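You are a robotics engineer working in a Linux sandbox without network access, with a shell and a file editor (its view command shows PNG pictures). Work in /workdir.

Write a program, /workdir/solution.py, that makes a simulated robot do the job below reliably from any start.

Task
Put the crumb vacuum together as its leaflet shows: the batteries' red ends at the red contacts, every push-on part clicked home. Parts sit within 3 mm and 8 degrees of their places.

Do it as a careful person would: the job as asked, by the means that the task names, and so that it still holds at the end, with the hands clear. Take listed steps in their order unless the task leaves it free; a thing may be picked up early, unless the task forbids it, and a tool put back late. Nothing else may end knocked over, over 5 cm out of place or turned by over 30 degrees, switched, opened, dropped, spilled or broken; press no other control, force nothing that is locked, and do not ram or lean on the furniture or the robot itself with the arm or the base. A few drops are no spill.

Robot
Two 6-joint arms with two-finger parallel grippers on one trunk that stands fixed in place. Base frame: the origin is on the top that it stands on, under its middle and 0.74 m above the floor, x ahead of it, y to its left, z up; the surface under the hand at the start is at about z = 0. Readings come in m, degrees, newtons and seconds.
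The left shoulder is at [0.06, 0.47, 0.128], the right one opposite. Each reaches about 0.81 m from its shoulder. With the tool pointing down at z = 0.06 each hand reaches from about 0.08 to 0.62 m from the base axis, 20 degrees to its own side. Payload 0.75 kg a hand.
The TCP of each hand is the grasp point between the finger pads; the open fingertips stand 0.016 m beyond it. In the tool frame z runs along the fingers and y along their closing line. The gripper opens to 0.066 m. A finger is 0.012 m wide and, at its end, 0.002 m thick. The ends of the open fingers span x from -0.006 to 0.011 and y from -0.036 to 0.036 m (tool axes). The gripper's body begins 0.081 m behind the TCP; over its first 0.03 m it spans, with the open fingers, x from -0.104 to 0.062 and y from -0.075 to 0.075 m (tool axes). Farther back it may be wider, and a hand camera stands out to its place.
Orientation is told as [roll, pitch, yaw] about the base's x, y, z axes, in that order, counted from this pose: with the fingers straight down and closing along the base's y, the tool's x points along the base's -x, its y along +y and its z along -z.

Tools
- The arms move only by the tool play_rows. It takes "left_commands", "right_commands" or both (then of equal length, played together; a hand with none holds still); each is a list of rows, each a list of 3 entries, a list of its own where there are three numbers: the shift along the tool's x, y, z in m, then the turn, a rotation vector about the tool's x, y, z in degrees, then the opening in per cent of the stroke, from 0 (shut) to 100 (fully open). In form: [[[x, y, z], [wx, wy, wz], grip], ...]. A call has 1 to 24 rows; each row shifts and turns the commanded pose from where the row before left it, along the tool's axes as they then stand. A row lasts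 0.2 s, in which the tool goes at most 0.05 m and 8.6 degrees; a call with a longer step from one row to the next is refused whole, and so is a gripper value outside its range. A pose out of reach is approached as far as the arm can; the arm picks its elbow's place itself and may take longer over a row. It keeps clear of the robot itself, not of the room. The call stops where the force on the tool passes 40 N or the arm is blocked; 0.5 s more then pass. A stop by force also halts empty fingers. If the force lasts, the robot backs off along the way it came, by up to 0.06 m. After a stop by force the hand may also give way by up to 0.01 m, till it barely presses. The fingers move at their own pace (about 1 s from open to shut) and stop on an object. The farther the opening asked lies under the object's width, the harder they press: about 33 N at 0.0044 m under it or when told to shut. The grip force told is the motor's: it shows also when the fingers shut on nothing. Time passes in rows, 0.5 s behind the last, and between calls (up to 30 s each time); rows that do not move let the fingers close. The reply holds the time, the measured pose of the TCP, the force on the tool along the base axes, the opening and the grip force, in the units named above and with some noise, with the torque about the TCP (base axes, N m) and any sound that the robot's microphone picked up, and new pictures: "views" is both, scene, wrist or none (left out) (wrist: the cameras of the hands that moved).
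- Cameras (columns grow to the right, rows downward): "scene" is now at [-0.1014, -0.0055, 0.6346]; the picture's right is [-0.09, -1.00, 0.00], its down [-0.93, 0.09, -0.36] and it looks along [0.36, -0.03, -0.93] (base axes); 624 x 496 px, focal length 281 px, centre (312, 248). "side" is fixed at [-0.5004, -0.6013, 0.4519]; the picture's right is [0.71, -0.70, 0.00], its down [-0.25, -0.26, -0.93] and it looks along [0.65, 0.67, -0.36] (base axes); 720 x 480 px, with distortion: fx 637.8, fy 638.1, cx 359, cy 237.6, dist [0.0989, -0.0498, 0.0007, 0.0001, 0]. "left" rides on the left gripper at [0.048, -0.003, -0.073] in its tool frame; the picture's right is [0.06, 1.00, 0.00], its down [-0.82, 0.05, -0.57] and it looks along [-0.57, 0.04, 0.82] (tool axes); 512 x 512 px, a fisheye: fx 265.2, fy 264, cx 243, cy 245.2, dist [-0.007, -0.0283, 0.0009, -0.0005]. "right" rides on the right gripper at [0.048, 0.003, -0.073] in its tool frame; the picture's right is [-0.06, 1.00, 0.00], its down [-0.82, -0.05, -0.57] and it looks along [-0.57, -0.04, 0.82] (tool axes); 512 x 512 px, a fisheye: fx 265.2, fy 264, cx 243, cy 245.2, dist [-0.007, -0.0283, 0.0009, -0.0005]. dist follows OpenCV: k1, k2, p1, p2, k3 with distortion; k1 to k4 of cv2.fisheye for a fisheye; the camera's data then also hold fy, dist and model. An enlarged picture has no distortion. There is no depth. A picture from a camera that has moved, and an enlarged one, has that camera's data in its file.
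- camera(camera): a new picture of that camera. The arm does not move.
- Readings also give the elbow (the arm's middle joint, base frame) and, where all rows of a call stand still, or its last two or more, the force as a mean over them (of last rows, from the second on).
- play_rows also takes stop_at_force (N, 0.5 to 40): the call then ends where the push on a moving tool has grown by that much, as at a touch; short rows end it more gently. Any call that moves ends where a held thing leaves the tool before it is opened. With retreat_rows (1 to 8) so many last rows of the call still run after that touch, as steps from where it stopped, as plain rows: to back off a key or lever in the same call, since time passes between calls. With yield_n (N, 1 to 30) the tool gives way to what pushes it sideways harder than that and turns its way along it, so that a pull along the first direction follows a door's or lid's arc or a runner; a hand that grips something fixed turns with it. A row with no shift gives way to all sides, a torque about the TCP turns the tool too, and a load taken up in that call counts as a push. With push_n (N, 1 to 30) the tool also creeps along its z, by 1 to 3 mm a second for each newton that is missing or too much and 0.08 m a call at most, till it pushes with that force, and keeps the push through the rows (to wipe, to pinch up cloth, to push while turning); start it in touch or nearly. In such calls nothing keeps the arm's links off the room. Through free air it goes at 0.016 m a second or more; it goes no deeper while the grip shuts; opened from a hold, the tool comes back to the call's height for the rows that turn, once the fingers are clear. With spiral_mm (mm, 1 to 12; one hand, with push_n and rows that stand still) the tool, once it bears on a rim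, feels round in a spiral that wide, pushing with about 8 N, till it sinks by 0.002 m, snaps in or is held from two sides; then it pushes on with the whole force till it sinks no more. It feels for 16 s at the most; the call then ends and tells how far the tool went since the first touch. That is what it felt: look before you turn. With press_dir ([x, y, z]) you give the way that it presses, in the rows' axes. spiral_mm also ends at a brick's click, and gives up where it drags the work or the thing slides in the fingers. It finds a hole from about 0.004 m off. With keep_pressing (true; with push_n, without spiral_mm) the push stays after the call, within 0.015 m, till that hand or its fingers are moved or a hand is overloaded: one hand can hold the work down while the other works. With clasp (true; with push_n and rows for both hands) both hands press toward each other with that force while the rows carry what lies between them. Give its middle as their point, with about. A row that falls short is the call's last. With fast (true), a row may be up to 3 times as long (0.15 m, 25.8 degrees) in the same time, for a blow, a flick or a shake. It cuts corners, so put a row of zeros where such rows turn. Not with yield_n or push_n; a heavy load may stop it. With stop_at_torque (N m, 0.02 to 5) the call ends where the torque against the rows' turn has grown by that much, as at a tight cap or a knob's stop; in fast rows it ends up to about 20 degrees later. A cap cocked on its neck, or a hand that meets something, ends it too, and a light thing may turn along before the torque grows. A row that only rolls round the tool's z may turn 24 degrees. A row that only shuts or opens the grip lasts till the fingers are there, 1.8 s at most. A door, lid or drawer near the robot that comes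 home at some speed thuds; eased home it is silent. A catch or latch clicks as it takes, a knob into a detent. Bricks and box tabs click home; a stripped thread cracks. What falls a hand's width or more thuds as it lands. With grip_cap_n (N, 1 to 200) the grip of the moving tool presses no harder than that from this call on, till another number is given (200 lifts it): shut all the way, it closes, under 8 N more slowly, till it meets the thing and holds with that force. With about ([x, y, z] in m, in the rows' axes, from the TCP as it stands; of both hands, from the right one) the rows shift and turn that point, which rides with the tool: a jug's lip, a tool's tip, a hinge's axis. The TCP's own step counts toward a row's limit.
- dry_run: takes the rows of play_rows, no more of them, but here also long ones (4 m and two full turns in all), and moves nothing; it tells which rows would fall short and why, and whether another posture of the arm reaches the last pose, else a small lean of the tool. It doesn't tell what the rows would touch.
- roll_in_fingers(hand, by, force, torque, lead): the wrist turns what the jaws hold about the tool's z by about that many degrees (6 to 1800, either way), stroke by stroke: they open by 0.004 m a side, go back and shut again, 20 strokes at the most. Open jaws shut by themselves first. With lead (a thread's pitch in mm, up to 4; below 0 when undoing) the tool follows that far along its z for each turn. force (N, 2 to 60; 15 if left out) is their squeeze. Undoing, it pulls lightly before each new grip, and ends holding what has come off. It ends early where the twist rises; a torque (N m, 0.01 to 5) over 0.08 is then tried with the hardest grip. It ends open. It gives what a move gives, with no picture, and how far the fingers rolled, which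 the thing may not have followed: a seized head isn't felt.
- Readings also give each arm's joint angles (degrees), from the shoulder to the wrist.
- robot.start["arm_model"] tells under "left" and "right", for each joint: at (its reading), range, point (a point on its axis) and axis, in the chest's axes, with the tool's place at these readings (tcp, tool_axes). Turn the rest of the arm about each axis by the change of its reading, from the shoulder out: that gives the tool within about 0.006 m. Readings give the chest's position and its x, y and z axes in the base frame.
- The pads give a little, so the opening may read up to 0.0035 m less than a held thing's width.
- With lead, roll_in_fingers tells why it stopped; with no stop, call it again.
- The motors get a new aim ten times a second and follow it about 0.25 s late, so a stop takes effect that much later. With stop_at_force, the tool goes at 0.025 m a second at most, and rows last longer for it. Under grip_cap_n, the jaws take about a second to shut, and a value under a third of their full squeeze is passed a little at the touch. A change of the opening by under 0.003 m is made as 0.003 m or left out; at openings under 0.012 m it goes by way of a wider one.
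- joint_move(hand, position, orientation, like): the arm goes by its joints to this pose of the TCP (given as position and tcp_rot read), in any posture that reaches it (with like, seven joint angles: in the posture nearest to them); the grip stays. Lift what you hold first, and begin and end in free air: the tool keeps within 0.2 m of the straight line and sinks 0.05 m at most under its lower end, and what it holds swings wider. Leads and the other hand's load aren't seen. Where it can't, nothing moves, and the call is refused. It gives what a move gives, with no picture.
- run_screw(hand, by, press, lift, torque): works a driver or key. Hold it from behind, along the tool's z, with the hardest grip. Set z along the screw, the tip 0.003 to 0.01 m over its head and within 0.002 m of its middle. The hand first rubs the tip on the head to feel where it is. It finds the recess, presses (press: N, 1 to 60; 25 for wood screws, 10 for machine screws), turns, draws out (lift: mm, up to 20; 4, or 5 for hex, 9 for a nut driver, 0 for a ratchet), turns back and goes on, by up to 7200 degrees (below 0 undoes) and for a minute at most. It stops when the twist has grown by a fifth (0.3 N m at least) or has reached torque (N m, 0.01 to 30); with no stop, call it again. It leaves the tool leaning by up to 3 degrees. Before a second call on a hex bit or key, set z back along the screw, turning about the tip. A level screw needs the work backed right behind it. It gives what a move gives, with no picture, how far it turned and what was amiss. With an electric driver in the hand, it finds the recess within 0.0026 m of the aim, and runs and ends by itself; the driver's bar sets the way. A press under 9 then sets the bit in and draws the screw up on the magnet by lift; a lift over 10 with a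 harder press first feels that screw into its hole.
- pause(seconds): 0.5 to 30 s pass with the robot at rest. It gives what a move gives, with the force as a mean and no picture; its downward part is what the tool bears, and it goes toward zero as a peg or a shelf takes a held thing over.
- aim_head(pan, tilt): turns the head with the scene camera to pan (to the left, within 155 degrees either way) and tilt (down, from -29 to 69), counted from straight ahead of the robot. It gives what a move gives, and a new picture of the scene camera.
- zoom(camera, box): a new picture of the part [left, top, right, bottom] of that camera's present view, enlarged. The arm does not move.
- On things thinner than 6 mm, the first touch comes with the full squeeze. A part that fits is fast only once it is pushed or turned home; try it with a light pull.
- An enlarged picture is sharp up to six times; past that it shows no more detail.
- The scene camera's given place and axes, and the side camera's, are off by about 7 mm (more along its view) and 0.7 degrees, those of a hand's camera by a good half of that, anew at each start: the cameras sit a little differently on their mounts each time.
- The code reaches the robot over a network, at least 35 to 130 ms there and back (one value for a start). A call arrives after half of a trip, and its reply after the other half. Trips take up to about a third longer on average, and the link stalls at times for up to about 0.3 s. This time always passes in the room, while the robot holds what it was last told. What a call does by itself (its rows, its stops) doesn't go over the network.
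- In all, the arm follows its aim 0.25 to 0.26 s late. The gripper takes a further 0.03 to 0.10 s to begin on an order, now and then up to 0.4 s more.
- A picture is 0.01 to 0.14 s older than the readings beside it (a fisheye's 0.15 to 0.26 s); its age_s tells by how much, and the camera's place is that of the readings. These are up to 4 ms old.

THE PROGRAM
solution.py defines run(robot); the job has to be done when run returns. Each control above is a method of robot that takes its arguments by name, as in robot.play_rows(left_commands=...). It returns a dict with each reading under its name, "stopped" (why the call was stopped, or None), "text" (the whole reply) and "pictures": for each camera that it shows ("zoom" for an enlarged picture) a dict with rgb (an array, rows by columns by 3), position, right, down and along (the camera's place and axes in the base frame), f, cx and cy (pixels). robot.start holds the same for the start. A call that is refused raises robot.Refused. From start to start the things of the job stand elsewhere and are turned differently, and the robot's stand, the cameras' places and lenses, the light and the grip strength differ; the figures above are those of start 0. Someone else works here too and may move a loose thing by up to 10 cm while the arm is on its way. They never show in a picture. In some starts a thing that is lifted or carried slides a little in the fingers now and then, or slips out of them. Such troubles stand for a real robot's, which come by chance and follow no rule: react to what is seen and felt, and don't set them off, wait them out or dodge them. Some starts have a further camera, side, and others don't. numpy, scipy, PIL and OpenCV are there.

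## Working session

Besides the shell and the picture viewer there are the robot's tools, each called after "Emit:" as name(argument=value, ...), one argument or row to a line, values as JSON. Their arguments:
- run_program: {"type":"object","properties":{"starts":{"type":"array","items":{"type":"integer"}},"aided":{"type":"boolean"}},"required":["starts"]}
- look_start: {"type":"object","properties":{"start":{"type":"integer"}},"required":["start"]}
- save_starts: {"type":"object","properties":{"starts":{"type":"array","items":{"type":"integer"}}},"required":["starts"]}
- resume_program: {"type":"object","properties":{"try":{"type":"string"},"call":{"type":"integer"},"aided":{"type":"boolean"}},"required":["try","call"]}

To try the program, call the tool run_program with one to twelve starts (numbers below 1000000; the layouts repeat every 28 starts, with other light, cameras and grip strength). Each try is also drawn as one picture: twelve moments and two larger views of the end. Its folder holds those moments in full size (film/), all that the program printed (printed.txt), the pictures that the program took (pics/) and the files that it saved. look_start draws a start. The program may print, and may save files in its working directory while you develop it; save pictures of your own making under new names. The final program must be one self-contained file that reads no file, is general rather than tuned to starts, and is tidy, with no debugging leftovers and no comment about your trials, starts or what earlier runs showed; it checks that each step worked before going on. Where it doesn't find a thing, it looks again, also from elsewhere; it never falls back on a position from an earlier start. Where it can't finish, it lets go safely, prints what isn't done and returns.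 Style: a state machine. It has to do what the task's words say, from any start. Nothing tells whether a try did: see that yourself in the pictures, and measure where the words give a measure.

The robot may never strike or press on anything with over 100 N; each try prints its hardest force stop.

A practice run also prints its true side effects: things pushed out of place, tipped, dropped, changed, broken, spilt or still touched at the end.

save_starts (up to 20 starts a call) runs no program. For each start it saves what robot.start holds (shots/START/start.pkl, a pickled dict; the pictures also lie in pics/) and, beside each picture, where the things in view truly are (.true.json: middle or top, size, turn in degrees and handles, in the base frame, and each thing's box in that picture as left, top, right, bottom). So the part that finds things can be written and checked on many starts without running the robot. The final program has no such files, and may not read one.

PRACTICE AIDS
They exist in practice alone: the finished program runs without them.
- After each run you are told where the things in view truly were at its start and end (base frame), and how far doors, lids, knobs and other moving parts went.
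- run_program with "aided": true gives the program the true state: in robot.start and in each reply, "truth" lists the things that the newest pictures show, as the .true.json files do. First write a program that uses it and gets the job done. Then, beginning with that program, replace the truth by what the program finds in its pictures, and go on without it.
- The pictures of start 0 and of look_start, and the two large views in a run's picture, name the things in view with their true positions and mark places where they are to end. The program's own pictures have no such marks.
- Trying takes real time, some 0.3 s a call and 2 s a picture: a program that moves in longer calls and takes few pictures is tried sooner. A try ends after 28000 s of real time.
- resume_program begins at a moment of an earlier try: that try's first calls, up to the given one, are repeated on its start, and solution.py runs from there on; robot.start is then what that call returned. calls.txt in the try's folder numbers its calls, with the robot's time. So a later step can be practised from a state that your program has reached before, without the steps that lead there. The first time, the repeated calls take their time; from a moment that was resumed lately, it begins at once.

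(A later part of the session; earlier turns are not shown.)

```bash
cd /workdir && wc -l src/*.py && cat build.sh && cat src/a_geom.py src/b_view.py
```

```text
  136 src/a_geom.py
  101 src/b_view.py
  287 src/c_model.py
   62 src/d_parts.py
  373 src/e_arm.py
  191 src/f_scene.py
   80 src/g_steps.py
  239 src/h_bench.py
  371 src/i_job.py
 1840 total
#!/bin/bash
# build.sh [final | python lines for the dev build]
cd /workdir
if [ "$1" = final ]; then cat src/*.py | grep -v '#DEV$' > solution.py
else { cat src/*.py dev/hooks.py; echo "STOP=99"; printf '%s\n' "$@"; } > solution.py; fi
python3 -m py_compile solution.py && wc -l solution.py
"""Puts the crumb vacuum together as its leaflet shows.

Parts are found by fitting edge models to camera pictures.  The head camera says
roughly where a part is; the hand cameras measure it against the fingers.  All
lengths are in metres and all poses are 4 x 4 matrices in the base frame.
"""
import contextlib
import copy
import itertools

import cv2
import numpy as np
from scipy.spatial import KDTree
from scipy.spatial.transform import Rotation

MM = 0.001
UP = np.array([0.0, 0.0, 1.0])
TOOL_DOWN = np.diag([-1.0, 1.0, -1.0])


# ---------------------------------------------------------------- geometry

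def unit(v):
    v = np.asarray(v, float)
    return v / np.maximum(np.linalg.norm(v, axis=-1, keepdims=True), 1e-12)


def pose(rotation=np.eye(3), position=(0, 0, 0)):
    T = np.eye(4)
    T[:3, :3], T[:3, 3] = rotation, position
    return T


def inverse(T):
    return pose(T[:3, :3].T, -T[:3, :3].T @ T[:3, 3])


def apply(T, points):
    return np.asarray(points, float) @ T[:3, :3].T + T[:3, 3]


def shift(x=0.0, y=0.0, z=0.0):
    return pose(position=(x, y, z))


def moved(T, offset):
    return pose(T[:3, :3], T[:3, 3] + offset)


def rotation_by(vector):
    """The rotation matrix of a rotation vector in radians."""
    return cv2.Rodrigues(np.asarray(vector, float))[0]


def rotation_vector(R):
    return Rotation.from_matrix(R).as_rotvec()


def nearest_rotation(M):
    u, _, vt = np.linalg.svd(M)
    return u @ vt


def turn(axis, degrees):
    return rotation_by(unit(axis) * np.radians(degrees))


def turn_onto(a, b):
    """The smallest rotation that takes direction a to direction b."""
    axis = np.cross(unit(a), unit(b))
    if np.linalg.norm(axis) < 1e-9:
        return np.eye(3) if np.dot(a, b) > 0 else turn(np.cross(a, [0.6, 0.8, 0.1]), 180)
    return turn(axis, angle_between(a, b))


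def angle_between(a, b):
    return np.degrees(np.arccos(np.clip(unit(a) @ unit(b), -1, 1)))


def heading(v):
    return np.degrees(np.arctan2(v[1], v[0]))


def bearing(degrees):
    return turn(UP, degrees)[:, 0]


def wrap(degrees, period=360):
    return (degrees + period / 2) % period - period / 2


def flat(v):
    return np.array([v[0], v[1], 0.0])


def upright(position, yaw=0.0):
    return pose(turn(UP, yaw), position)


def lying(position, yaw):
    """The pose of a turned part whose axis lies level and points along yaw."""
    return pose(turn(UP, yaw) @ turn([0, 1, 0], 90), position)


def varied(T, centre, heights=(0,), turns=((0, 0, 0),)):
    """The pose raised by each of the heights (mm) and turned about the centre by each rotation vector (degrees)."""
    return [pose(rotation_by(np.radians(vector)), centre + height * MM * UP) @ shift(*-centre) @ T
            for height in heights for vector in turns]


def tilts(*angles, ways=8):
    return [bearing(way) * angle for angle in angles for way in np.arange(ways) * 360 / ways]


def tilt_of(T):
    return angle_between(T[:3, 2], UP)


def lies(T):
    """Whether a turned part at this pose is on its side."""
    return abs(tilt_of(T) - 90) < 20


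def apart(a, b):
    """The level distance between two points."""
    return float(np.hypot(a[0] - b[0], a[1] - b[1]))


def from_rpy(rpy):
    return Rotation.from_euler('xyz', rpy, degrees=True).as_matrix() @ TOOL_DOWN


def to_rpy(R):
    return Rotation.from_matrix(R @ TOOL_DOWN).as_euler('xyz', degrees=True)


# ---------------------------------------------------------------- pictures

def camera_pose(picture):
    axes = np.column_stack([picture['right'], picture['down'], picture['along']])
    return pose(nearest_rotation(axes), picture['position'])


def colour_change(step):
    """The size of a difference in tone; a change of hue counts more than one of brightness."""
    grey = step.mean(-1)
    return np.sqrt(grey ** 2 + 3 * ((step - grey[..., None]) ** 2).mean(-1))


class View:
    """A picture with the lens of its camera, taken from the pose T."""

    def __init__(self, picture, T):
        self.rgb, self.T = picture['rgb'], T
        self.height, self.width = self.rgb.shape[:2]
        self.f = np.array([picture['f'], picture.get('fy', picture['f'])])
        self.c = np.array([picture['cx'], picture['cy']])
        self.fisheye = picture['dist'] if picture.get('model') == 'fisheye' else None
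        self.colour = cv2.GaussianBlur(self.rgb.astype(np.float32), (0, 0), 0.7)
        self.tone = np.log(self.colour + 25)
        self.grain = 1.5 * float(np.median(np.abs(np.diff(self.tone[::4].mean(2), axis=1))))
        self.hidden = np.zeros((self.height, self.width), np.uint8)
        if self.fisheye is not None:
            self.hidden[:] = 1
            cv2.circle(self.hidden, tuple(int(c) for c in self.c), int(self.f[0] * 1.03), 0, -1)
        self.layers = {}

    @property
    def eye(self):
        return self.T[:3, 3]

    def bend(self, theta):
        k, t2 = self.fisheye, theta * theta
        return theta * (1 + t2 * (k[0] + t2 * (k[1] + t2 * (k[2] + t2 * k[3]))))

    def project(self, points):
        p = (np.asarray(points, float) - self.eye) @ self.T[:3, :3]
        if self.fisheye is None:
            return p[..., :2] / np.maximum(p[..., 2:], 1e-3) * self.f + self.c
        r = np.maximum(np.linalg.norm(p[..., :2], axis=-1, keepdims=True), 1e-12)
        return p[..., :2] / r * self.bend(np.minimum(np.arctan2(r, p[..., 2:]), 1.4)) * self.f + self.c

    def rays(self, pixels):
        q = (np.asarray(pixels, float) - self.c) / self.f
        z = np.ones(q.shape[:-1] + (1,))
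        if self.fisheye is not None:
            r = np.maximum(np.linalg.norm(q, axis=-1, keepdims=True), 1e-12)
            theta = r
            for _ in range(8):
                theta = np.minimum(theta + r - self.bend(theta), 1.4)
            q, z = q / r * np.sin(theta), np.cos(theta)
        return unit(np.concatenate([q, z], -1)) @ self.T[:3, :3].T

    def pixels_per_metre(self, point):
        side = unit(np.cross(point - self.eye, self.T[:3, 1] + 0.01))
        return max(np.linalg.norm(self.project(point + side * MM) - self.project(point)) / MM, 100)

    def shows(self, pixels, margin=2):
        u, v = pixels[..., 0], pixels[..., 1]
        inside = (u > margin) & (u < self.width - 1 - margin) & (v > margin) & (v < self.height - 1 - margin)
        rows = np.clip(v, 0, self.height - 1).astype(int)
        return inside & (self.hidden[rows, np.clip(u, 0, self.width - 1).astype(int)] == 0)

    def hide(self, corners):
        """Marks the convex body with these corners as standing in the way."""
        share = np.linspace(0, 1, 9)[:, None, None, None]
        pixels = self.project((corners[:, None] * share + corners * (1 - share)).reshape(-1, 3))
        outline = cv2.convexHull(np.clip(pixels, -20000, 20000).astype(np.int32))
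        cv2.fillConvexPoly(self.hidden, outline, 1)
        cv2.polylines(self.hidden, [outline], True, 1, 5)

    def sample(self, image, pixels):
        """The image's values at pixel positions of any array shape."""
        points = np.asarray(pixels, np.float32).reshape(-1, 2)
        grid = np.resize(points, (-(-len(points) // 1024), 1024, 2))
        values = cv2.remap(image, grid, None, cv2.INTER_LINEAR, borderMode=cv2.BORDER_REPLICATE)
        return values.reshape(-1, *image.shape[2:])[:len(points)].reshape(pixels.shape[:-1] + image.shape[2:])

    def contrast(self, pixels, normals):
        """How strongly the colour changes across a line through each pixel."""
        return colour_change(self.sample(self.tone, pixels + normals * 0.75)
                             - self.sample(self.tone, pixels - normals * 0.75))

    def edge_layers(self, shrink):
        """For eight directions, where the shrunken picture has an edge that faces that way."""
        if shrink not in self.layers:
            size = (self.width // shrink, self.height // shrink)
            whole = np.s_[:size[1] * shrink, :size[0] * shrink]
            tone = cv2.resize(self.tone[whole], size, interpolation=cv2.INTER_AREA)
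            free = cv2.resize(self.hidden[whole], size, interpolation=cv2.INTER_NEAREST) == 0
            dy, dx = np.gradient(tone, axis=(0, 1))
            change = np.array([colour_change(dx * float(np.cos(a)) + dy * float(np.sin(a)))
                               for a in np.arange(8) * np.pi / 8])
            self.layers[shrink] = np.tanh((change - np.roll(change, 4, 0)) / 0.05) * free
        return self.layers[shrink]
```

```bash
cd /workdir && cat src/c_model.py src/d_parts.py
```

```text
# ---------------------------------------------------------------- edge models

class Shape:
    """A turned body with some blocks on it, given in millimetres.

    outline: (radius, height) corners of the section; rings: the circular edges that show;
    sides: (radius, from, to) of the cylinders whose flanks show; blocks: (middle, half size);
    lines: (from, to) of further straight edges, which repeat every period degrees round the axis.
    """

    def __init__(self, outline, rings, sides=(), blocks=(), lines=(), period=0):
        corners = np.array(outline, float).reshape(-1, 2) * MM
        self.faces = np.stack([corners, np.roll(corners, -1, 0)], 1)
        self.rings = np.array(rings, float).reshape(-1, 2) * MM
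        self.sides = np.array(sides, float).reshape(-1, 3) * MM
        self.blocks = np.array(blocks, float).reshape(-1, 2, 3) * MM
        self.lines = np.array(lines, float).reshape(-1, 2, 3) * MM
        self.period, self.stretch = period, np.ones(3)
        self.radius, self.top = corners.max(0)
        self.bottom = corners[:, 1].min()
        self.middle = (self.top + self.bottom) / 2 * UP
        self.size = np.hypot(self.radius, self.top - self.middle[2])
        self.turned = Shape(outline, rings, sides) if period else self

    def squashed(self, share):
        """The same shape pressed to this share of its width along its y."""
        shape = copy.copy(self)
        shape.stretch, shape.turned = np.array([1, share, 1]), shape
        return shape

    def surface(self, spacing=3 * MM):
        """Points all over the body."""
        lines = [*self.lines, *(edge for block in self.blocks for edge in top_edges(*block))]
        points = [along_lines(lines, spacing)[0]] if lines else []
        for r, z in np.vstack([self.faces[:, 0], along_lines(self.faces, spacing)[0]]):
            points.append(circle(r, z, int(2 * np.pi * r / spacing) + 1))
        return np.concatenate(points)

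    def edges(self, eye, spacing):
        """Points on the edges and the edges' directions there, for a camera at eye."""
        eye, points, tangents, lines = eye / self.stretch, [], [], list(self.lines)
        for r, z in self.rings:
            points.append(circle(r, z, max(8, int(2 * np.pi * r / spacing))))
            tangents.append(unit(np.cross(UP, points[-1])))
        for r, low, high in self.sides:
            if np.hypot(*eye[:2]) > 1.5 * r:
                for sign in (-1, 1):
                    out = bearing(heading(eye) + sign * np.degrees(np.arccos(r / np.hypot(*eye[:2])))) * r
                    lines.append((out + low * UP, out + high * UP))
        if lines:
            p, t = along_lines(lines, spacing)
            points.append(p)
            tangents.append(t)
        return np.concatenate(points) * self.stretch, np.concatenate(tangents) * self.stretch

    def covers(self, points, eye, gap=1.0 * MM):
        """Which of the points this body hides from a camera at eye."""
        points, d = points / self.stretch, unit((eye - points) / self.stretch)
        with np.errstate(all='ignore'):
            (r0, z0), (r1, z1) = self.faces[:, 0].T[..., None], self.faces[:, 1].T[..., None]
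            pp, pd, dd = (points[:, :2] ** 2).sum(1), (points[:, :2] * d[:, :2]).sum(1), (d[:, :2] ** 2).sum(1)
            t = (z0 - points[:, 2]) / d[:, 2]
            r = np.sqrt(pp + 2 * t * pd + t * t * dd)
            hit = ((z0 == z1) & (t > gap) & ((r - r0) * (r - r1) < 0)).any(0)
            slope = (r1 - r0) / (z1 - z0)
            base, rate = r0 + slope * (points[:, 2] - z0), slope * d[:, 2]
            a, b, c = dd - rate ** 2, pd - base * rate, pp - base ** 2
            for sign in (-1, 1):
                t = (-b + sign * np.sqrt(b * b - a * c)) / a
                z = points[:, 2] + t * d[:, 2]
                hit |= ((t > gap) & ((z - z0) * (z - z1) < 0)).any(0)
            for middle, half in self.blocks:
                ends = np.sort([(middle - half - points) / d, (middle + half - points) / d], 0)
                hit |= ends[1].min(1) > np.maximum(ends[0].max(1), 0) + gap / 2
        return hit


class Assembly(Shape):
    """Shapes on one axis, given as (shape, pose), taken as one body."""

    def __init__(self, members):
        top = max(T[2, 3] + (shape.top if tilt_of(T) < 45 else shape.radius) for shape, T in members)
        super().__init__([(0, 0), (max(shape.radius for shape, _ in members) / MM, top / MM)], rings=[])
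        self.members = members
        for shape, T in members:
            if shape.period:
                self.period, self.lines = shape.period, apply(T, shape.lines)
                self.turned = Assembly([(s.turned, T) for s, T in members if tilt_of(T) < 45])

    def edges(self, eye, spacing):
        found = [(T, *shape.edges(apply(inverse(T), eye), spacing)) for shape, T in self.members]
        return (np.concatenate([apply(T, points) for T, points, _ in found]),
                np.concatenate([tangents @ T[:3, :3].T for T, _, tangents in found]))

    def covers(self, points, eye):
        hit = np.zeros(len(points), bool)
        for shape, T in self.members[::-1]:
            hit[~hit] = shape.covers(apply(inverse(T), points[~hit]), apply(inverse(T), eye))
        return hit


def circle(radius, height, count=12):
    angles = np.linspace(0, 2 * np.pi, count, endpoint=False)
    return np.column_stack([radius * np.cos(angles), radius * np.sin(angles), np.full(count, height)])


def top_edges(middle, half):
    corners = [np.add(middle, np.multiply(half, s)) for s in ((1, 1, 1), (-1, 1, 1), (-1, -1, 1), (1, -1, 1))]
    return list(zip(corners, corners[1:] + corners[:1]))


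def along_lines(lines, spacing):
    """Points spread over straight lines, and the lines' directions there."""
    points, tangents = [], []
    for a, b in lines:
        n = max(1, int(np.linalg.norm(b - a) / spacing))
        points.append(a + (np.arange(n)[:, None] + 0.5) / n * (b - a))
        tangents.append(np.tile(unit(b - a), (n, 1)))
    return np.concatenate(points), np.concatenate(tangents)


def unhidden(view, points, covers):
    """Which of the points the view shows past the covers, a list of (shape, pose)."""
    seen = view.shows(view.project(points))
    for shape, place in covers:
        back = inverse(place)
        seen[seen] = ~shape.covers(apply(back, points[seen]), apply(back, view.eye))
    return seen


def visible_edges(view, shape, T, covers=(), spacing=4.0):
    """Those edge points of the shape, in its own frame, that the view can show."""
    step = max(spacing / view.pixels_per_metre(apply(T, shape.middle)), 0.5 * MM)
    points, tangents = shape.edges(apply(inverse(T), view.eye), step)
    seen = unhidden(view, apply(T, points), [(shape, T), *covers])
    return points[seen], tangents[seen]


def drawn(view, T, points, tangents):
    """Where edge points fall in the picture, and the edges' normals there."""
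    pixels = view.project(apply(T, points))
    along = unit(view.project(apply(T, points + tangents * 0.1 * MM)) - pixels)
    return pixels, along[..., ::-1] * [1, -1]


def nearest_edges(view, pixels, normals, reach):
    """For each pixel, the way along its normal to the likeliest edge, and that edge's strength."""
    coarse = max(1.0, reach / 4)
    steps = np.arange(-np.ceil(reach / coarse) - 1, np.ceil(reach / coarse) + 1.1, 0.5) * coarse
    line = pixels[:, None] + steps[:, None] * normals[:, None]
    along = normals[:, None, ::-1] * [1.3, -1.3] * coarse
    c = sum(view.contrast(line + k * along, normals[:, None] * coarse) for k in (-1, 0, 1)) / 3
    left, mid, right = c[:, :-2], c[:, 1:-1], c[:, 2:]
    strength = np.tanh(np.maximum(mid - view.grain, 0) / (0.06 * coarse))
    score = (mid >= left) * (mid > right) * strength * np.exp(-0.5 * (steps[1:-1] / (0.6 * reach)) ** 2)
    rows, k = np.arange(len(pixels)), score.argmax(1)
    a, b, c = left[rows, k], mid[rows, k], right[rows, k]
    way = steps[1:-1][k] + 0.25 * coarse * np.clip((a - c) / np.minimum(a - 2 * b + c, -1e-9), -1, 1)
    return way, strength[rows, k] * (score[rows, k] > 0)


class Fit:
    """A pose found by fitting: the share of the model's edges that the picture bears out, and their number."""

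    def __init__(self, T, support=0.0, count=0, prior=None):
        self.T, self.support, self.count, self.prior = T, support, count, prior


def best_of(fits):
    return max(fits, key=lambda found: found.support)


def fit(view, shape, start, slack, covers=(), reach=1.5 * MM, prior=None):
    """Moves the shape from the pose start till its edges lie on the picture's.

    slack: how far the pose may lie from prior (or start): (x, y, z) in mm along the view's
    reference axes, then tilt and spin in degrees, across and about the shape's own axis.
    """
    T, prior = start.copy(), start if prior is None else prior
    sigma = np.concatenate([np.array(slack[:3]) * MM, np.radians([slack[3], slack[3], slack[4]])]) + 1e-7
    scale = view.pixels_per_metre(apply(T, shape.middle))
    fine = max(2.0, 0.3 * MM * scale)
    for span in np.geomspace(max(reach * scale, 1.5 * fine), fine, 6):
        points, tangents = visible_edges(view, shape, T, covers, max(4.0, span))
        if len(points) < 10:
            return Fit(T)
        pixels, normals = drawn(view, T, points, tangents)
        way, strength = nearest_edges(view, pixels, normals, span)
        goal = pixels + way[:, None] * normals
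        world = apply(T, points)
        slope = np.stack([((view.project(world + e * 1e-5) - pixels) * normals).sum(1) for e in np.eye(3)], 1) / 1e-5
        J = np.hstack([slope, np.cross(points, slope @ T[:3, :3])])
        for width in (0.6, 0.45, 0.35, 0.3):
            miss = ((goal - view.project(apply(T, points))) * normals).sum(1)
            Jw = J.T * strength / (1 + (miss / (width * span)) ** 2) ** 2 / fine ** 2
            off = np.concatenate([prior[:3, 3] - T[:3, 3], rotation_vector(T[:3, :3].T @ prior[:3, :3])])
            step = np.linalg.solve(Jw @ J + np.diag(sigma ** -2), Jw @ miss + off / sigma ** 2)
            T = pose(T[:3, :3] @ rotation_by(step[3:]), T[:3, 3] + step[:3])
    return Fit(T, float(np.mean(strength * np.exp(-0.5 * (miss / (0.4 * fine)) ** 2))), len(points), prior)


def spun(view, shape, T, covers=()):
    """T turned about the shape's axis till its straight edges match the picture best."""
    points, tangents = along_lines(shape.lines, 2 * MM)
    blur = max(1.0, 0.4 * MM * view.pixels_per_metre(T[:3, 3]))

    def match(turned):
        pixels, normals = drawn(view, turned, points, tangents)
        change = view.contrast(pixels, normals * blur) - view.contrast(pixels, normals[:, ::-1] * [blur, -blur])
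        return np.sum(np.tanh(change / 0.1) * unhidden(view, apply(turned, points), covers))

    return max((T @ upright((0, 0, 0), angle) for angle in np.arange(0, shape.period, 1.5)), key=match)


def slide(view, shape, start, radius, covers=()):
    """Slides the shape's edges over the picture, up to radius from start.  Gives the two best
    matches as (score, pose); a pose keeps its height where the camera looks down on it."""
    middle = apply(start, shape.middle)
    scale = view.pixels_per_metre(middle)
    shrink = int(np.clip(min(shape.size / 30, radius / 12) * scale, 1, 5))
    points, tangents = visible_edges(view, shape, start, covers, 2.5 * shrink)
    if len(points) < 10:
        return []
    chosen = np.linspace(0, len(points) - 1, min(len(points), 120)).astype(int)
    pixels, normals = drawn(view, start, points[chosen], tangents[chosen])
    layers = view.edge_layers(shrink)
    n = int(min(radius * scale / shrink + 1, 80))
    total = np.zeros((2 * n + 1, 2 * n + 1), np.float32)
    facing = np.round(np.arctan2(normals[:, 1], normals[:, 0]) * 8 / np.pi).astype(int) % 8
    for (u, v), k in zip(np.round((pixels + 0.5) / shrink - 0.5).astype(int) - n, facing):
        patch = layers[k, max(v, 0):v + 2 * n + 1, max(u, 0):u + 2 * n + 1]
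        top, left = max(-v, 0), max(-u, 0)
        total[top:top + patch.shape[0], left:left + patch.shape[1]] += patch
    matches, sight = [], middle - view.eye
    keep = UP if abs(unit(sight)[2]) > 0.5 else unit(sight)
    for _ in range(2):
        _, score, _, at = cv2.minMaxLoc(total)
        ray = view.rays(view.project(middle) + (np.array(at) - n) * shrink)
        matches.append((score / len(pixels), moved(start, ray * (sight @ keep) / (ray @ keep) - sight)))
        cv2.circle(total, at, 4, -len(pixels), -1)
    return matches


def best_matches(view, shape, starts, radius, covers=(), keep=3, wanted=lambda T: True):
    """The few wanted poses, within radius of any of the starts, where the shape's edges match best."""
    matches = sorted((m for T in starts for m in slide(view, shape, T, radius, covers)), key=lambda m: -m[0])
    poses = []
    for _, T in matches[:40 * keep]:
        new = all(angle_between(T[:3, 2], other[:3, 2]) > 12 or np.linalg.norm((T - other)[:3, 3]) > 2 * MM
                  for other in poses)
        if new and wanted(T):
            poses.append(T)
            if len(poses) == keep:
                break
    return poses


def shaken(view, shape, found, slack, covers):
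    """A fit may cling to the wrong ones of edges that run side by side; so it is tried again from close by."""
    while found.count:
        T, middle = found.T, apply(found.T, shape.middle)
        starts = [moved(T, offset) for offset in tilts(2.5 * MM, ways=6)]
        starts += [moved(T, unit(middle - view.eye) * way * min(slack[2], 4) * MM) for way in (-1, 1)]
        starts += varied(T, middle, turns=[5 * UP, -5 * UP] if lies(T) else tilts(slack[3], ways=4))
        starts += [T for _, T in slide(view, shape, T, 6 * MM, covers)]
        best = best_of(fit(view, shape, T, slack, covers, prior=found.prior) for T in starts)
        if best.support < found.support + 0.02:
            break
        found = best
    return found


def search(view, shape, starts, radius, slack, covers=(), keep=6, wanted=lambda T: True, doubts=()):
    """The best fit of the shape, at any spin, within radius of any of the starts.  As long as its support is
    under the next of the doubts, one more of the fits is shaken."""
    turned, unspun = shape.turned, (*slack[:4], 0)
    poses = best_matches(view, turned, starts, radius, covers, keep, wanted) + [T for T in starts[:1] if wanted(T)]
    fits = sorted((fit(view, turned, T, unspun, covers) for T in poses), key=lambda found: -found.support)
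    best = fits[0] if fits else Fit(starts[0])
    for rival, doubt in zip(fits, doubts):
        if best.support < doubt:
            best = best_of([best, shaken(view, turned, rival, unspun, covers)])
    if shape.period and best.count:
        best = fit(view, shape, spun(view, shape, best.T, covers), (*slack[:4], 3), covers, 0.7 * MM)
    return best


# ---------------------------------------------------------------- the parts

def mirrored(points):
    return [(sx * x, sy * y, z) for x, y, z in points for sx in (-1, 1) for sy in (-1, 1)]


def spokes(count, inner, outer, height, half_width):
    return [tuple(turn(UP, 360 * k / count) @ (r, side * half_width, height) for r in (inner, outer))
            for k in range(count) for side in (-1, 1)]


CONTACTS = [(middle, (6, 1.5, 5.5)) for middle in mirrored([(28.1, 27.35, 19.4)])]
GUIDES = [((x, 0, 17.2), (0.8, 3.2, 3.3)) for x in (-36.7, -18.8, 18.8, 36.7)]
BAR = ((0, 0, 7.6), (18, 3, 4.4))
RIM = top_edges((0, 0, 7), (135, 130, 7)) + top_edges((0, 0, 7), (131, 126, 7))
STAND = ((-75, -20, 13), (15, 15, 9))
CRADLES = [((-75, y, 7.5), (4, 1.5, 3.5)) for y in (30.5, 48.5, 80.5, 98.5)]

POT = Shape(
    [(7.7, 0), (49, 0), (52, 3), (52, 34), (49, 34), (49, 42), (46.4, 42), (45.4, 41), (45.4, 29), (41.8, 29),
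     (41.8, 26), (48, 26), (48, 3), (11.1, 3), (11.1, 18), (7.7, 18)],
    rings=[(52, 34), (49, 34), (49, 42), (46.4, 42), (45.4, 41), (45.4, 29), (41.8, 29), (41.8, 26), (11.1, 18),
           (7.7, 18)],
    sides=[(52, 4, 33)])
VALVE = Shape(
    [(12.6, 0), (14.8, 0), (14.8, 8.8), (13.8, 10), (0, 10), (0, 7), (11.4, 7), (11.4, 1.2)],
    rings=[(14.8, 8.8), (14.8, 0), (13.8, 10), (12.6, 0), (11.4, 1.2), (11.4, 7)], sides=[(14.8, 1, 8)])
FILTER = Shape(
    [(0, 0), (44.7, 0), (44.7, 8), (39.8, 8), (39.8, 3.2), (0, 3.2)],
    rings=[(44.7, 8), (39.8, 8), (39.8, 3.2), (44.7, 0)],
    blocks=[BAR], lines=top_edges(*BAR) + top_edges((0, 0, 3.3), (18, 3, 0)), period=180)
HOUSING = Shape(
    [(49.3, 0), (53, 0), (53, 32), (50.3, 32), (49.3, 31), (49.3, 12), (15.8, 12), (15.8, 8.6), (49.3, 8.6)],
    rings=[(53, 32), (50.3, 32), (49.3, 31), (49.3, 12), (53, 0), (15.8, 12)], sides=[(53, 1, 31)])
FAN = Shape(
    [(2.85, 0), (27.9, 0), (27.9, 3), (7.05, 3), (7.05, 17), (3.9, 17), (2.85, 16)],
    rings=[(27.9, 3), (7.05, 17), (3.9, 17), (2.85, 16), (27.9, 0)], lines=spokes(8, 10, 27, 11, 1), period=45)
DECK = Shape(
    [(2.6, 11), (45, 11), (45, 0), (48.8, 0), (48.8, 4.9), (52.8, 4.9), (52.8, 7.9), (48.9, 7.9), (48.9, 11.9),
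     (47.1, 13.9), (15.6, 13.9), (15.6, 28.9), (13.7, 28.9), (12.5, 27.7), (12.5, 14.5), (2.6, 14.5)],
    rings=[(52.8, 4.9), (52.8, 7.9), (48.9, 7.9), (48.9, 11.9), (47.1, 13.9), (15.6, 28.9), (13.7, 28.9),
           (12.5, 27.7), (2.6, 14.5), (15.6, 13.9)],
    blocks=CONTACTS + GUIDES, lines=[edge for block in CONTACTS + GUIDES for edge in top_edges(*block)], period=180)
MOTOR = Shape(
    [(0, -18), (1.3, -18), (1.3, 0), (11.3, 0), (12, 0.7), (12, 25.3), (11, 26), (0, 26)],
    rings=[(11.9, 0.6), (12, 22.5), (11.9, 25.4), (11, 26), (1.3, -17.7)], sides=[(12, 2, 25), (1.3, -17, -1)])
BATTERY = Shape(
    [(0, -25), (6.85, -25), (6.85, 23.5), (0, 25)],
    rings=[(6.85, -24.9), (6.85, 8.9), (6.85, 23.3)], sides=[(6.85, -24, 23)])
SHELL = Shape(
    [(49.3, 0), (52.8, 0), (52.8, 21.8), (20.9, 37.8), (20.9, 49.9), (12.9, 49.9), (11.9, 48.9), (11.9, 37.9),
     (0, 37.9), (0, 34), (20, 34), (49.3, 20)],
    rings=[(52.8, 21.8), (52.8, 0), (20.9, 37.8), (20.9, 49.9), (12.9, 49.9), (11.9, 48.9), (11.9, 37.9)],
    sides=[(52.8, 1, 21), (20.9, 39, 49)])
BUTTON = Shape(
    [(0, 0), (10, 0), (11.45, 1.4), (11.45, 18.5), (9.95, 20), (0, 20)],
    rings=[(11.45, 18.5), (9.95, 20), (11.45, 1.4)], sides=[(11.45, 2, 18)])
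TRAYS = {'left': Shape([(0, 0), (60, 0)], rings=[], lines=RIM),
         'right': Shape([(0, 0), (60, 0)], rings=[], blocks=[STAND] + CRADLES, lines=RIM + top_edges(*STAND))}
TRAY_FLOOR = 4 * MM
```

```bash
cd /workdir && cat src/e_arm.py
```

```text
# ---------------------------------------------------------------- the arms

STROKE = 66 * MM
TIP = np.array([5.3, 0, 15.4]) * MM                        # middle of the fingers' ends, tool frame
FINGER_EDGES = np.array([[(9.5, 0, 15.5), (1, 0, 15.1)], [(-1.4, 0.2, 12.4), (-21.1, 5.7, -41.1)],
                         [(9.2, 3.0, 13.5), (17.1, 19.1, -24.8)]]) * MM
FINGER = np.array([(11, 0, 15.6), (-0.5, 0, 15.2), (11, 2, 15.6), (-0.5, 2, 15.2), (-29, 6.7, -61), (-29, 34, -61),
                   (21, 5, -35), (20, 24, -35)]) * MM
KNUCKLE = np.array([(x, y, z) for x, z in ((25, -38), (31, -46), (31, -58), (-29, -61), (-29, -80), (31, -80))
                    for y in (5, 34)]) * MM
FRICTION = np.array([0.2, 0.6, 0.48, 0.12, 0.22, 0.33])    # degrees by which a turning joint trails
STIFFNESS = np.array([400, 400, 290, 10, 10, 10])            # N m per radian
OFFSET_SPREAD = np.array([1.5, 0.8, 0.8, 2.5, 1.5, 2.5])   # degrees by which the joints' readings may be off
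# How far the hand stands out, in mm, at some distances behind the fingers' ends: toward the camera,
# away from it, and sideways from each finger's inner face.
HAND_BACK, HAND_FRONT, HAND_REAR, HAND_SIDE = np.array(
    [(0, 11, 0.5, 2), (50, 21, 19, 24), (53, 31, 20, 34), (86, 31, 29, 34), (87, 62, 104, 75)]).T * MM
BODY = np.array([(x, y, TIP[2] - HAND_BACK[-1]) for x in (HAND_FRONT[-1], -HAND_REAR[-1])
                 for y in (HAND_SIDE[-1], -HAND_SIDE[-1])])
FULL_PUSH = 44              # N asked of the joints; friction takes a part of it


class Setback(Exception):
    """A step didn't go as planned."""


def both_fingers(points, width):
    """Points given on one finger, for each of the two at this opening."""
    return [(points + (0, width / 2, 0)) * (1, side, 1) for side in (-1, 1)]


def clearance(tool, opening, points, spread=0.0):
    """How far the hand keeps off the points, each of which may lie up to spread to one side."""
    x, y, z = apply(inverse(tool), points).T
    front, rear, side = (np.interp(TIP[2] - z, HAND_BACK, out) for out in (HAND_FRONT, HAND_REAR, HAND_SIDE))
    beside = np.max([x - front, -x - rear, np.abs(y) - np.minimum(side + opening / 2, HAND_SIDE[-1])], 0)
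    return float(np.min(np.maximum(beside - spread, z - TIP[2]), initial=1.0))


class Chain:
    """The joints of one arm, in degrees."""

    def __init__(self, start, side):
        model = start['arm_model'][side]
        chest = pose(nearest_rotation(np.transpose(start['chest axes'])), start['chest position'])
        self.real = [k for k, axis in enumerate(model['axis']) if any(axis)]
        self.axes = unit(np.array(model['axis'])[self.real]) @ chest[:3, :3].T
        self.points = apply(chest, np.array(model['point'])[self.real])
        self.rest = np.array(model['at'])[self.real]
        self.limits = np.array(model['range'])[self.real]
        self.tool = chest @ pose(nearest_rotation(np.transpose(model['tool_axes'])), model['tcp'])
        self.shoulder = self.points[1]

    def motion(self, q):
        """The tool's pose, and how it shifts and turns for a degree of each joint."""
        T, axes, points = np.eye(4), [], []
        for axis, point, angle in zip(self.axes, self.points, np.radians(q - self.rest)):
            axes.append(T[:3, :3] @ axis)
            points.append(T[:3, :3] @ point + T[:3, 3])
            R = rotation_by(axis * angle)
            T = T @ pose(R, point - R @ point)
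        T = T @ self.tool
        return T, np.radians(np.vstack([np.cross(axes, T[:3, 3] - np.array(points)).T, np.transpose(axes)]))

    def place(self, q):
        return self.motion(q)[0]

    def solve(self, goal, q):
        """The joint angles nearest to q that come closest to the goal."""
        for _ in range(25):
            T, J = self.motion(q)
            miss = np.concatenate([(goal - T)[:3, 3], rotation_vector(goal[:3, :3] @ T[:3, :3].T)])
            if np.abs(miss).max() < 1e-5:
                break
            step = np.linalg.solve(J.T @ J + 1e-10 * np.eye(6), J.T @ miss)
            q = q + step / max(1, np.abs(step).max() / 25)
        return q

    def posture(self, goal):
        """The joint angles for the goal with the wrist bent the usual way, or None if it is out of reach."""
        wrist = apply(goal, (0, 0, -0.2))
        swing = wrap(heading(wrist - self.shoulder) - heading(self.points[4] - self.shoulder))
        q = np.array([wrap(self.rest[0] + swing * self.axes[0][2]), 10, 100, 0, 70, 0])
        q = max((q + (0, 0, 0, 0, 0, roll) for roll in (-135, -45, 45, 135)),
                key=lambda q: np.trace(self.place(q)[:3, :3].T @ goal[:3, :3]))
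        q = wrap(self.solve(goal, q))
        inside = np.all((q > self.limits[:, 0] + 5) & (q < self.limits[:, 1] - 5)) and q[4] > 8 and abs(q[3]) < 110
        return q if inside and np.abs(self.place(q) - goal).max() < 1e-3 else None


class Arm:
    """One arm with its hand and camera.  Its poses are true ones: the readings, put right by
    what the camera has seen of things whose height and tilt are known."""

    def __init__(self, robot, side):
        self.robot, self.side = robot, side
        self.chain = Chain(robot.start, side)
        self.offsets, self.calibrated = np.zeros(6), False
        self.drift = np.zeros(3)        # from where the head has a thing to where this hand measures it
        self.lens = robot.start['pictures'][side]
        self.mount = self.given_mount = None
        self.opening, self.clicked = STROKE, False
        self.sense = np.zeros(6)
        self.read(robot.start)
        self.command, self.aim = self.chain.place(self.joints), self.joints

    # ---- readings

    def read(self, reply):
        told = pose(from_rpy(reply[self.side + '_tcp_rot']), reply[self.side + '_position'])
        self.joints = self.chain.solve(told, np.array(reply[self.side + '_joint angles'])[self.chain.real])
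        self.width = reply[self.side + '_gripper_width']
        self.force = np.array(reply[self.side + '_wrist_force'])
        self.clicked = self.clicked or 'snap' in reply['text'] or 'click' in reply['text']
        dev_read(self, reply)  #DEV
        return reply

    @property
    def tool(self):
        return self.chain.place(self.joints + self.offsets)

    @property
    def goal(self):
        """Where the tool was last told to be."""
        return self.chain.place(self.aim + self.offsets)

    def facing(self, point, swing=0.0):
        """The fingers straight down over a point, the camera on the shoulder's side, then swung round."""
        return from_rpy([0, 0, heading(point - self.chain.shoulder) + swing])

    def effort(self, tool):
        """How far the wrist has to turn from its ease for this pose, in steps of 30 degrees."""
        q = self.chain.posture(tool)
        if q is None:
            return np.inf
        return (abs(q[4] - 45) + 0.3 * abs(q[5]) if angle_between(tool[:3, 2], -UP) > 45 else abs(q[5])) / 30

    # ---- moving

    def course(self, goals, step):
        """Joint readings along straight lines through the goals."""
        q, course = self.aim + self.offsets, []
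        for goal in goals:
            start, first = self.chain.place(q), q
            near = np.abs(goal - start)[:3, :3].max() < 0.15 and np.abs(goal - start)[:3, 3].max() < 0.1
            last = self.chain.solve(goal, q) if near else self.chain.posture(goal)
            if last is None:
                raise Setback(f'the {self.side} hand cannot reach a pose')
            way = (goal - start)[:3, 3]
            n = int(max(np.linalg.norm(way) / step, np.abs(last - first).max() / 7) + 1)
            for share in np.arange(1, n + 1) / n:
                R = self.chain.place(first + share * (last - first))[:3, :3]
                q = self.chain.solve(pose(R, start[:3, 3] + share * way), q)
                course.append(q - self.offsets)
        return course

    def row(self, start, end):
        step = inverse(start) @ end
        return [step[:3, 3].tolist(), np.degrees(rotation_vector(step[:3, :3])).tolist(), 100 * self.opening / STROKE]

    def reaches(self, goals):
        """Whether the robot can go through the goals without meeting itself."""
        try:
            course = self.course(goals, 0.08)
        except Setback:
            return False
        places = [self.command] + [self.chain.place(q) for q in course[::-1][::len(course) // 24 + 1][::-1]]
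        rows = [self.row(a, b) for a, b in zip(places, places[1:])]
        try:
            return 'fall short' not in self.robot.dry_run(**{self.side + '_commands': rows})['text']
        except self.robot.Refused:
            return False

    def held_at(self, q, lead=0.0):
        """The command that holds the joints at these readings against their sag, with a lead in degrees."""
        stretch = apart(self.chain.place(q)[:3, 3], self.chain.shoulder)
        return self.chain.place(q + (0, -2.5 * stretch, -0.25, 0, 0, 0) + lead)

    def rows_to(self, command):
        """Rows that take the commanded pose there."""
        step = inverse(self.command) @ command
        spin = rotation_vector(step[:3, :3])
        n = int(max(np.linalg.norm(step[:3, 3]) / 0.049, np.degrees(np.linalg.norm(spin)) / 8.5) + 1)
        places = [self.command @ pose(rotation_by(spin * k / n), step[:3, 3] * k / n) for k in range(n + 1)]
        self.command = command
        return [self.row(a, b) for a, b in zip(places, places[1:])]

    def follow(self, course, stay=False):
        """Plays joint readings, each joint led by as much as friction makes it trail.  Where the arm is
        to stay, the lead ends once it is there, or it would creep on."""
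        rows = []
        for q in list(course) + [course[-1]] * 2 * stay:
            self.sense = np.where(np.abs(q - self.aim) > 0.02, np.sign(q - self.aim), self.sense)
            self.aim = q
            rows += self.rows_to(self.held_at(q, self.sense * FRICTION))
        if stay:
            rows += self.rows_to(self.held_at(self.aim))
        for k in range(0, len(rows), 24):
            self.play(rows[k:k + 24])

    def play(self, rows, **options):
        reply = self.read(self.robot.play_rows(**{self.side + '_commands': rows}, **options))
        if reply['stopped'] or 'out of reach' in reply['text']:
            self.anchor()
            raise Setback(reply['stopped'] or f'the {self.side} hand fell short')
        return reply

    def anchor(self):
        """Makes the place where the tool stands its commanded pose."""
        self.aim, self.command = self.joints, self.chain.place(self.joints)
        self.sense = np.zeros(6)
        try:
            self.read(self.robot.joint_move(hand=self.side, position=self.command[:3, 3].tolist(),
                                            orientation=to_rpy(self.command[:3, :3]).tolist()))
        except self.robot.Refused:
            pass

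    def go(self, *goals, step=0.03, stay=False):
        self.follow(self.course(goals, step), stay)

    def rise(self, height, step=0.012):
        self.go(moved(self.goal, height * UP), step=step, stay=True)

    def lift_off(self, height):
        """Raises the tool by the shoulder alone: with the other joints at rest it cannot stray sideways."""
        rate = self.chain.motion(self.joints)[1][2, 1]
        self.follow([self.aim + (0, share * height / rate, 0, 0, 0, 0) for share in (0.3, 0.6, 1)])

    def nudge(self, offset):
        self.play(self.rows_to(moved(self.command, offset)))
        self.aim = self.joints

    def glide(self, goal, point=TIP):
        """Lowers a point of the tool exactly to its place at the goal.  The joints keep sliding one way,
        so that they trail evenly, and each short step puts right what the one before has strayed.
        It comes in from the outside, since an outward step would turn the elbow back."""
        target = apply(goal, point)
        out = unit(flat(target - self.chain.shoulder))
        across = np.cross(UP, out)
        height = (apply(self.goal, point) - target)[2] - 3 * MM
        upper, lower = (self.chain.solve(moved(goal, z * UP + 2.5 * MM * out), self.joints + self.offsets) - self.offsets
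                        for z in (height + 3 * MM, height))
        sense = np.where(np.abs(lower - upper) > 0.03, np.sign(lower - upper), 0)
        self.play(self.rows_to(self.held_at(lower, sense * FRICTION)))
        level, drag = self.command[2, 3] - max(height, (apply(self.tool, point) - target)[2]), 0.0
        for _ in range(40):
            miss = target - apply(self.tool, point)
            behind = level - miss[2] - self.command[2, 3]
            dev_glide(self, miss, behind, across)  #DEV
            if miss[2] > -0.6 * MM:
                break
            if behind > 7 * MM:
                raise Setback(f'something is in the way of the {self.side} hand')
            if behind > 4 * MM and miss[2] > -2.5 * MM:
                return self.ease()
            drop = np.clip(-0.3 * miss[2], 1.2 * MM, 5 * MM)
            before, drag = drag, np.sign(miss @ across) * 0.8 * MM * (abs(miss @ across) > 0.4 * MM)
            self.nudge(min(0.5 * miss @ out, 0.25 * drop) * out + (0.5 * miss @ across + drag - before) * across
                       - drop * UP)
        self.aim = self.joints

    def push(self, goal, point, force, entry=1.0, beyond=2.5 * MM):
        """Goes on from a glide straight down to the goal, and where it is held up bears down harder,
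        up to the force.  Higher than entry over the goal it doesn't force its way.  Gives the height left."""
        start, top = self.command, (apply(self.tool, point) - apply(goal, point))[2]
        J = np.degrees(self.chain.motion(self.joints)[1])
        lean = np.degrees(-(J[:3] + np.cross(J[3:].T, goal[:3, :3] @ point).T)[2] / STIFFNESS)
        height, bearing_down = top, 0
        while height > -beyond and bearing_down <= (force if height < entry else min(force, 9)):
            line = moved(start, (height - top - 2 * MM) * UP)
            self.play(self.rows_to(self.chain.place(self.chain.solve(line, self.joints) + lean * bearing_down)))
            before, height = height, (apply(self.tool, point) - apply(goal, point))[2]
            dev_push(self, goal, point, bearing_down)  #DEV
            if self.clicked and height < 2 * MM or self.force[2] > 33:
                break
            if before - height < 0.6 * MM:
                bearing_down += 3 if bearing_down < 9 else 5
            elif before - height > 2.5 * MM:
                bearing_down = max(bearing_down - 3, 0)
        self.ease()
        return height

    def ease(self):
        """Takes the load off the joints where they stand."""
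        self.aim, self.sense = self.joints, np.zeros(6)
        self.play(self.rows_to(self.held_at(self.aim)))

    def open(self, opening):
        self.opening = float(np.clip(opening, 0, STROKE))
        self.play([self.row(self.command, self.command)] * 2)

    def shut(self, gently=False):
        """Shuts the fingers.  On a soft thing they first only touch it, and then squeeze a little."""
        self.opening = 0
        for squeeze in (2, 7) if gently else (200,):
            self.play([self.row(self.command, self.command)] * 2, grip_cap_n=squeeze)

    # ---- seeing

    def look(self, point=None, radius=1.0):
        """A picture from the hand's camera, enlarged round the point if that gains detail."""
        picture = None
        if point is not None:
            whole = View(self.lens, self.tool @ self.mount)
            middle, half = whole.project(point), max(radius * whole.pixels_per_metre(point), 45)
            box = np.clip([middle - half, middle + half], 0, whole.width - 1).ravel()
            if half < 125 and min(box[2:] - box[:2]) > half:
                picture = self.robot.zoom(camera=self.side, box=[int(b) for b in box])['pictures']['zoom']
        if picture is None:
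            picture = self.robot.camera(camera=self.side)['pictures'][self.side]
        self.joints = self.chain.solve(camera_pose(picture) @ inverse(self.given_mount), self.joints)
        view = View(picture, self.tool @ self.mount)
        for corners in both_fingers(FINGER, self.width) + both_fingers(KNUCKLE, self.width):
            view.hide(apply(self.tool, corners))
        return view

    def find_fingers(self):
        """Learns how the camera sits on the hand from the outlines of the fingers at two openings."""
        shots = []
        for opening in (0.4 * STROKE, STROKE):
            self.open(opening)
            picture = self.play([self.row(self.command, self.command)], views='wrist')['pictures'][self.side]
            given = self.given_mount = inverse(self.chain.place(self.joints)) @ camera_pose(picture)
            lines = np.concatenate(both_fingers(FINGER_EDGES, self.width))
            shots.append((View(picture, given), *along_lines(lines, 1.2 * MM)))
        steps = np.arange(-12, 12.1, 1.0) * MM
        shifts = np.stack(np.meshgrid(steps[3:-3], steps[3:-3], steps[::2]), -1).reshape(-1, 3)
        score = 0
        for view, points, tangents in shots:
            normals = drawn(view, np.eye(4), points[::4], tangents[::4])[1]
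            pixels = view.project(points[::4] - (shifts @ given[:3, :3].T)[:, None])
            score = score + np.tanh(view.contrast(pixels, normals * 1.5) / 0.6).mean(1)
        x = np.concatenate([shifts[score.argmax()], np.zeros(3)])
        spread = np.concatenate([np.array([2.5, 2.5, 4]) * MM, np.radians([0.3] * 3)])

        def seen(view, points, x):
            view.T = given @ pose(rotation_by(x[3:]), x[:3])
            return view.project(points)

        for reach in (6, 4, 3, 2, 2):
            normal, side = np.diag(spread ** -2), -x / spread ** 2
            for view, points, tangents in shots:
                J = np.stack([seen(view, points, x + e * 1e-5) - seen(view, points, x) for e in np.eye(6)], -1) / 1e-5
                pixels, normals = drawn(view, np.eye(4), points, tangents)
                way, strength = nearest_edges(view, pixels, normals, reach)
                J = (J * normals[..., None]).sum(1)
                Jw = J.T * strength / (1 + (way / (0.4 * reach)) ** 2) ** 2
                normal, side = normal + Jw @ J, side + Jw @ way
            x = x + np.linalg.solve(normal, side)
        self.mount = given @ pose(rotation_by(x[3:]), x[:3])

    def learn(self, sightings, place):
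        """Puts the joints' readings right.  The sightings, as (readings, pose on the tool), show one upright
        thing; it stands at about the place and at just that height."""
        x, prior = np.concatenate([self.offsets, place]), np.concatenate([np.zeros(6), place])
        spread = np.concatenate([OFFSET_SPREAD, np.array([8, 8, 0.3]) * MM])
        scale = np.array([0.6 * MM] * 3 + [np.radians(0.5)] * 2)
        for width in (50, 10, 4, 3, 3):
            normal, side = np.diag(spread ** -2), (prior - x) / spread ** 2
            for q, seen in sightings:
                tool, motion = self.chain.motion(q + x[:6])
                T, J = tool @ seen, np.zeros((5, 9))
                J[:3, :6] = motion[:3] + np.cross(motion[3:].T, (T - tool)[:3, 3]).T
                J[3:, :6] = np.cross(motion[3:].T, T[:3, 2]).T[:2]
                J[:3, 6:] = -np.eye(3)
                miss = np.concatenate([x[6:] - T[:3, 3], -T[:2, 2]]) / scale
                weight = 1 / (1 + miss @ miss / width ** 2)
                J = J / scale[:, None]
                normal, side = normal + weight * J.T @ J, side + weight * J.T @ miss
            x = x + np.linalg.solve(normal, side)
        self.offsets = x[:6]
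```

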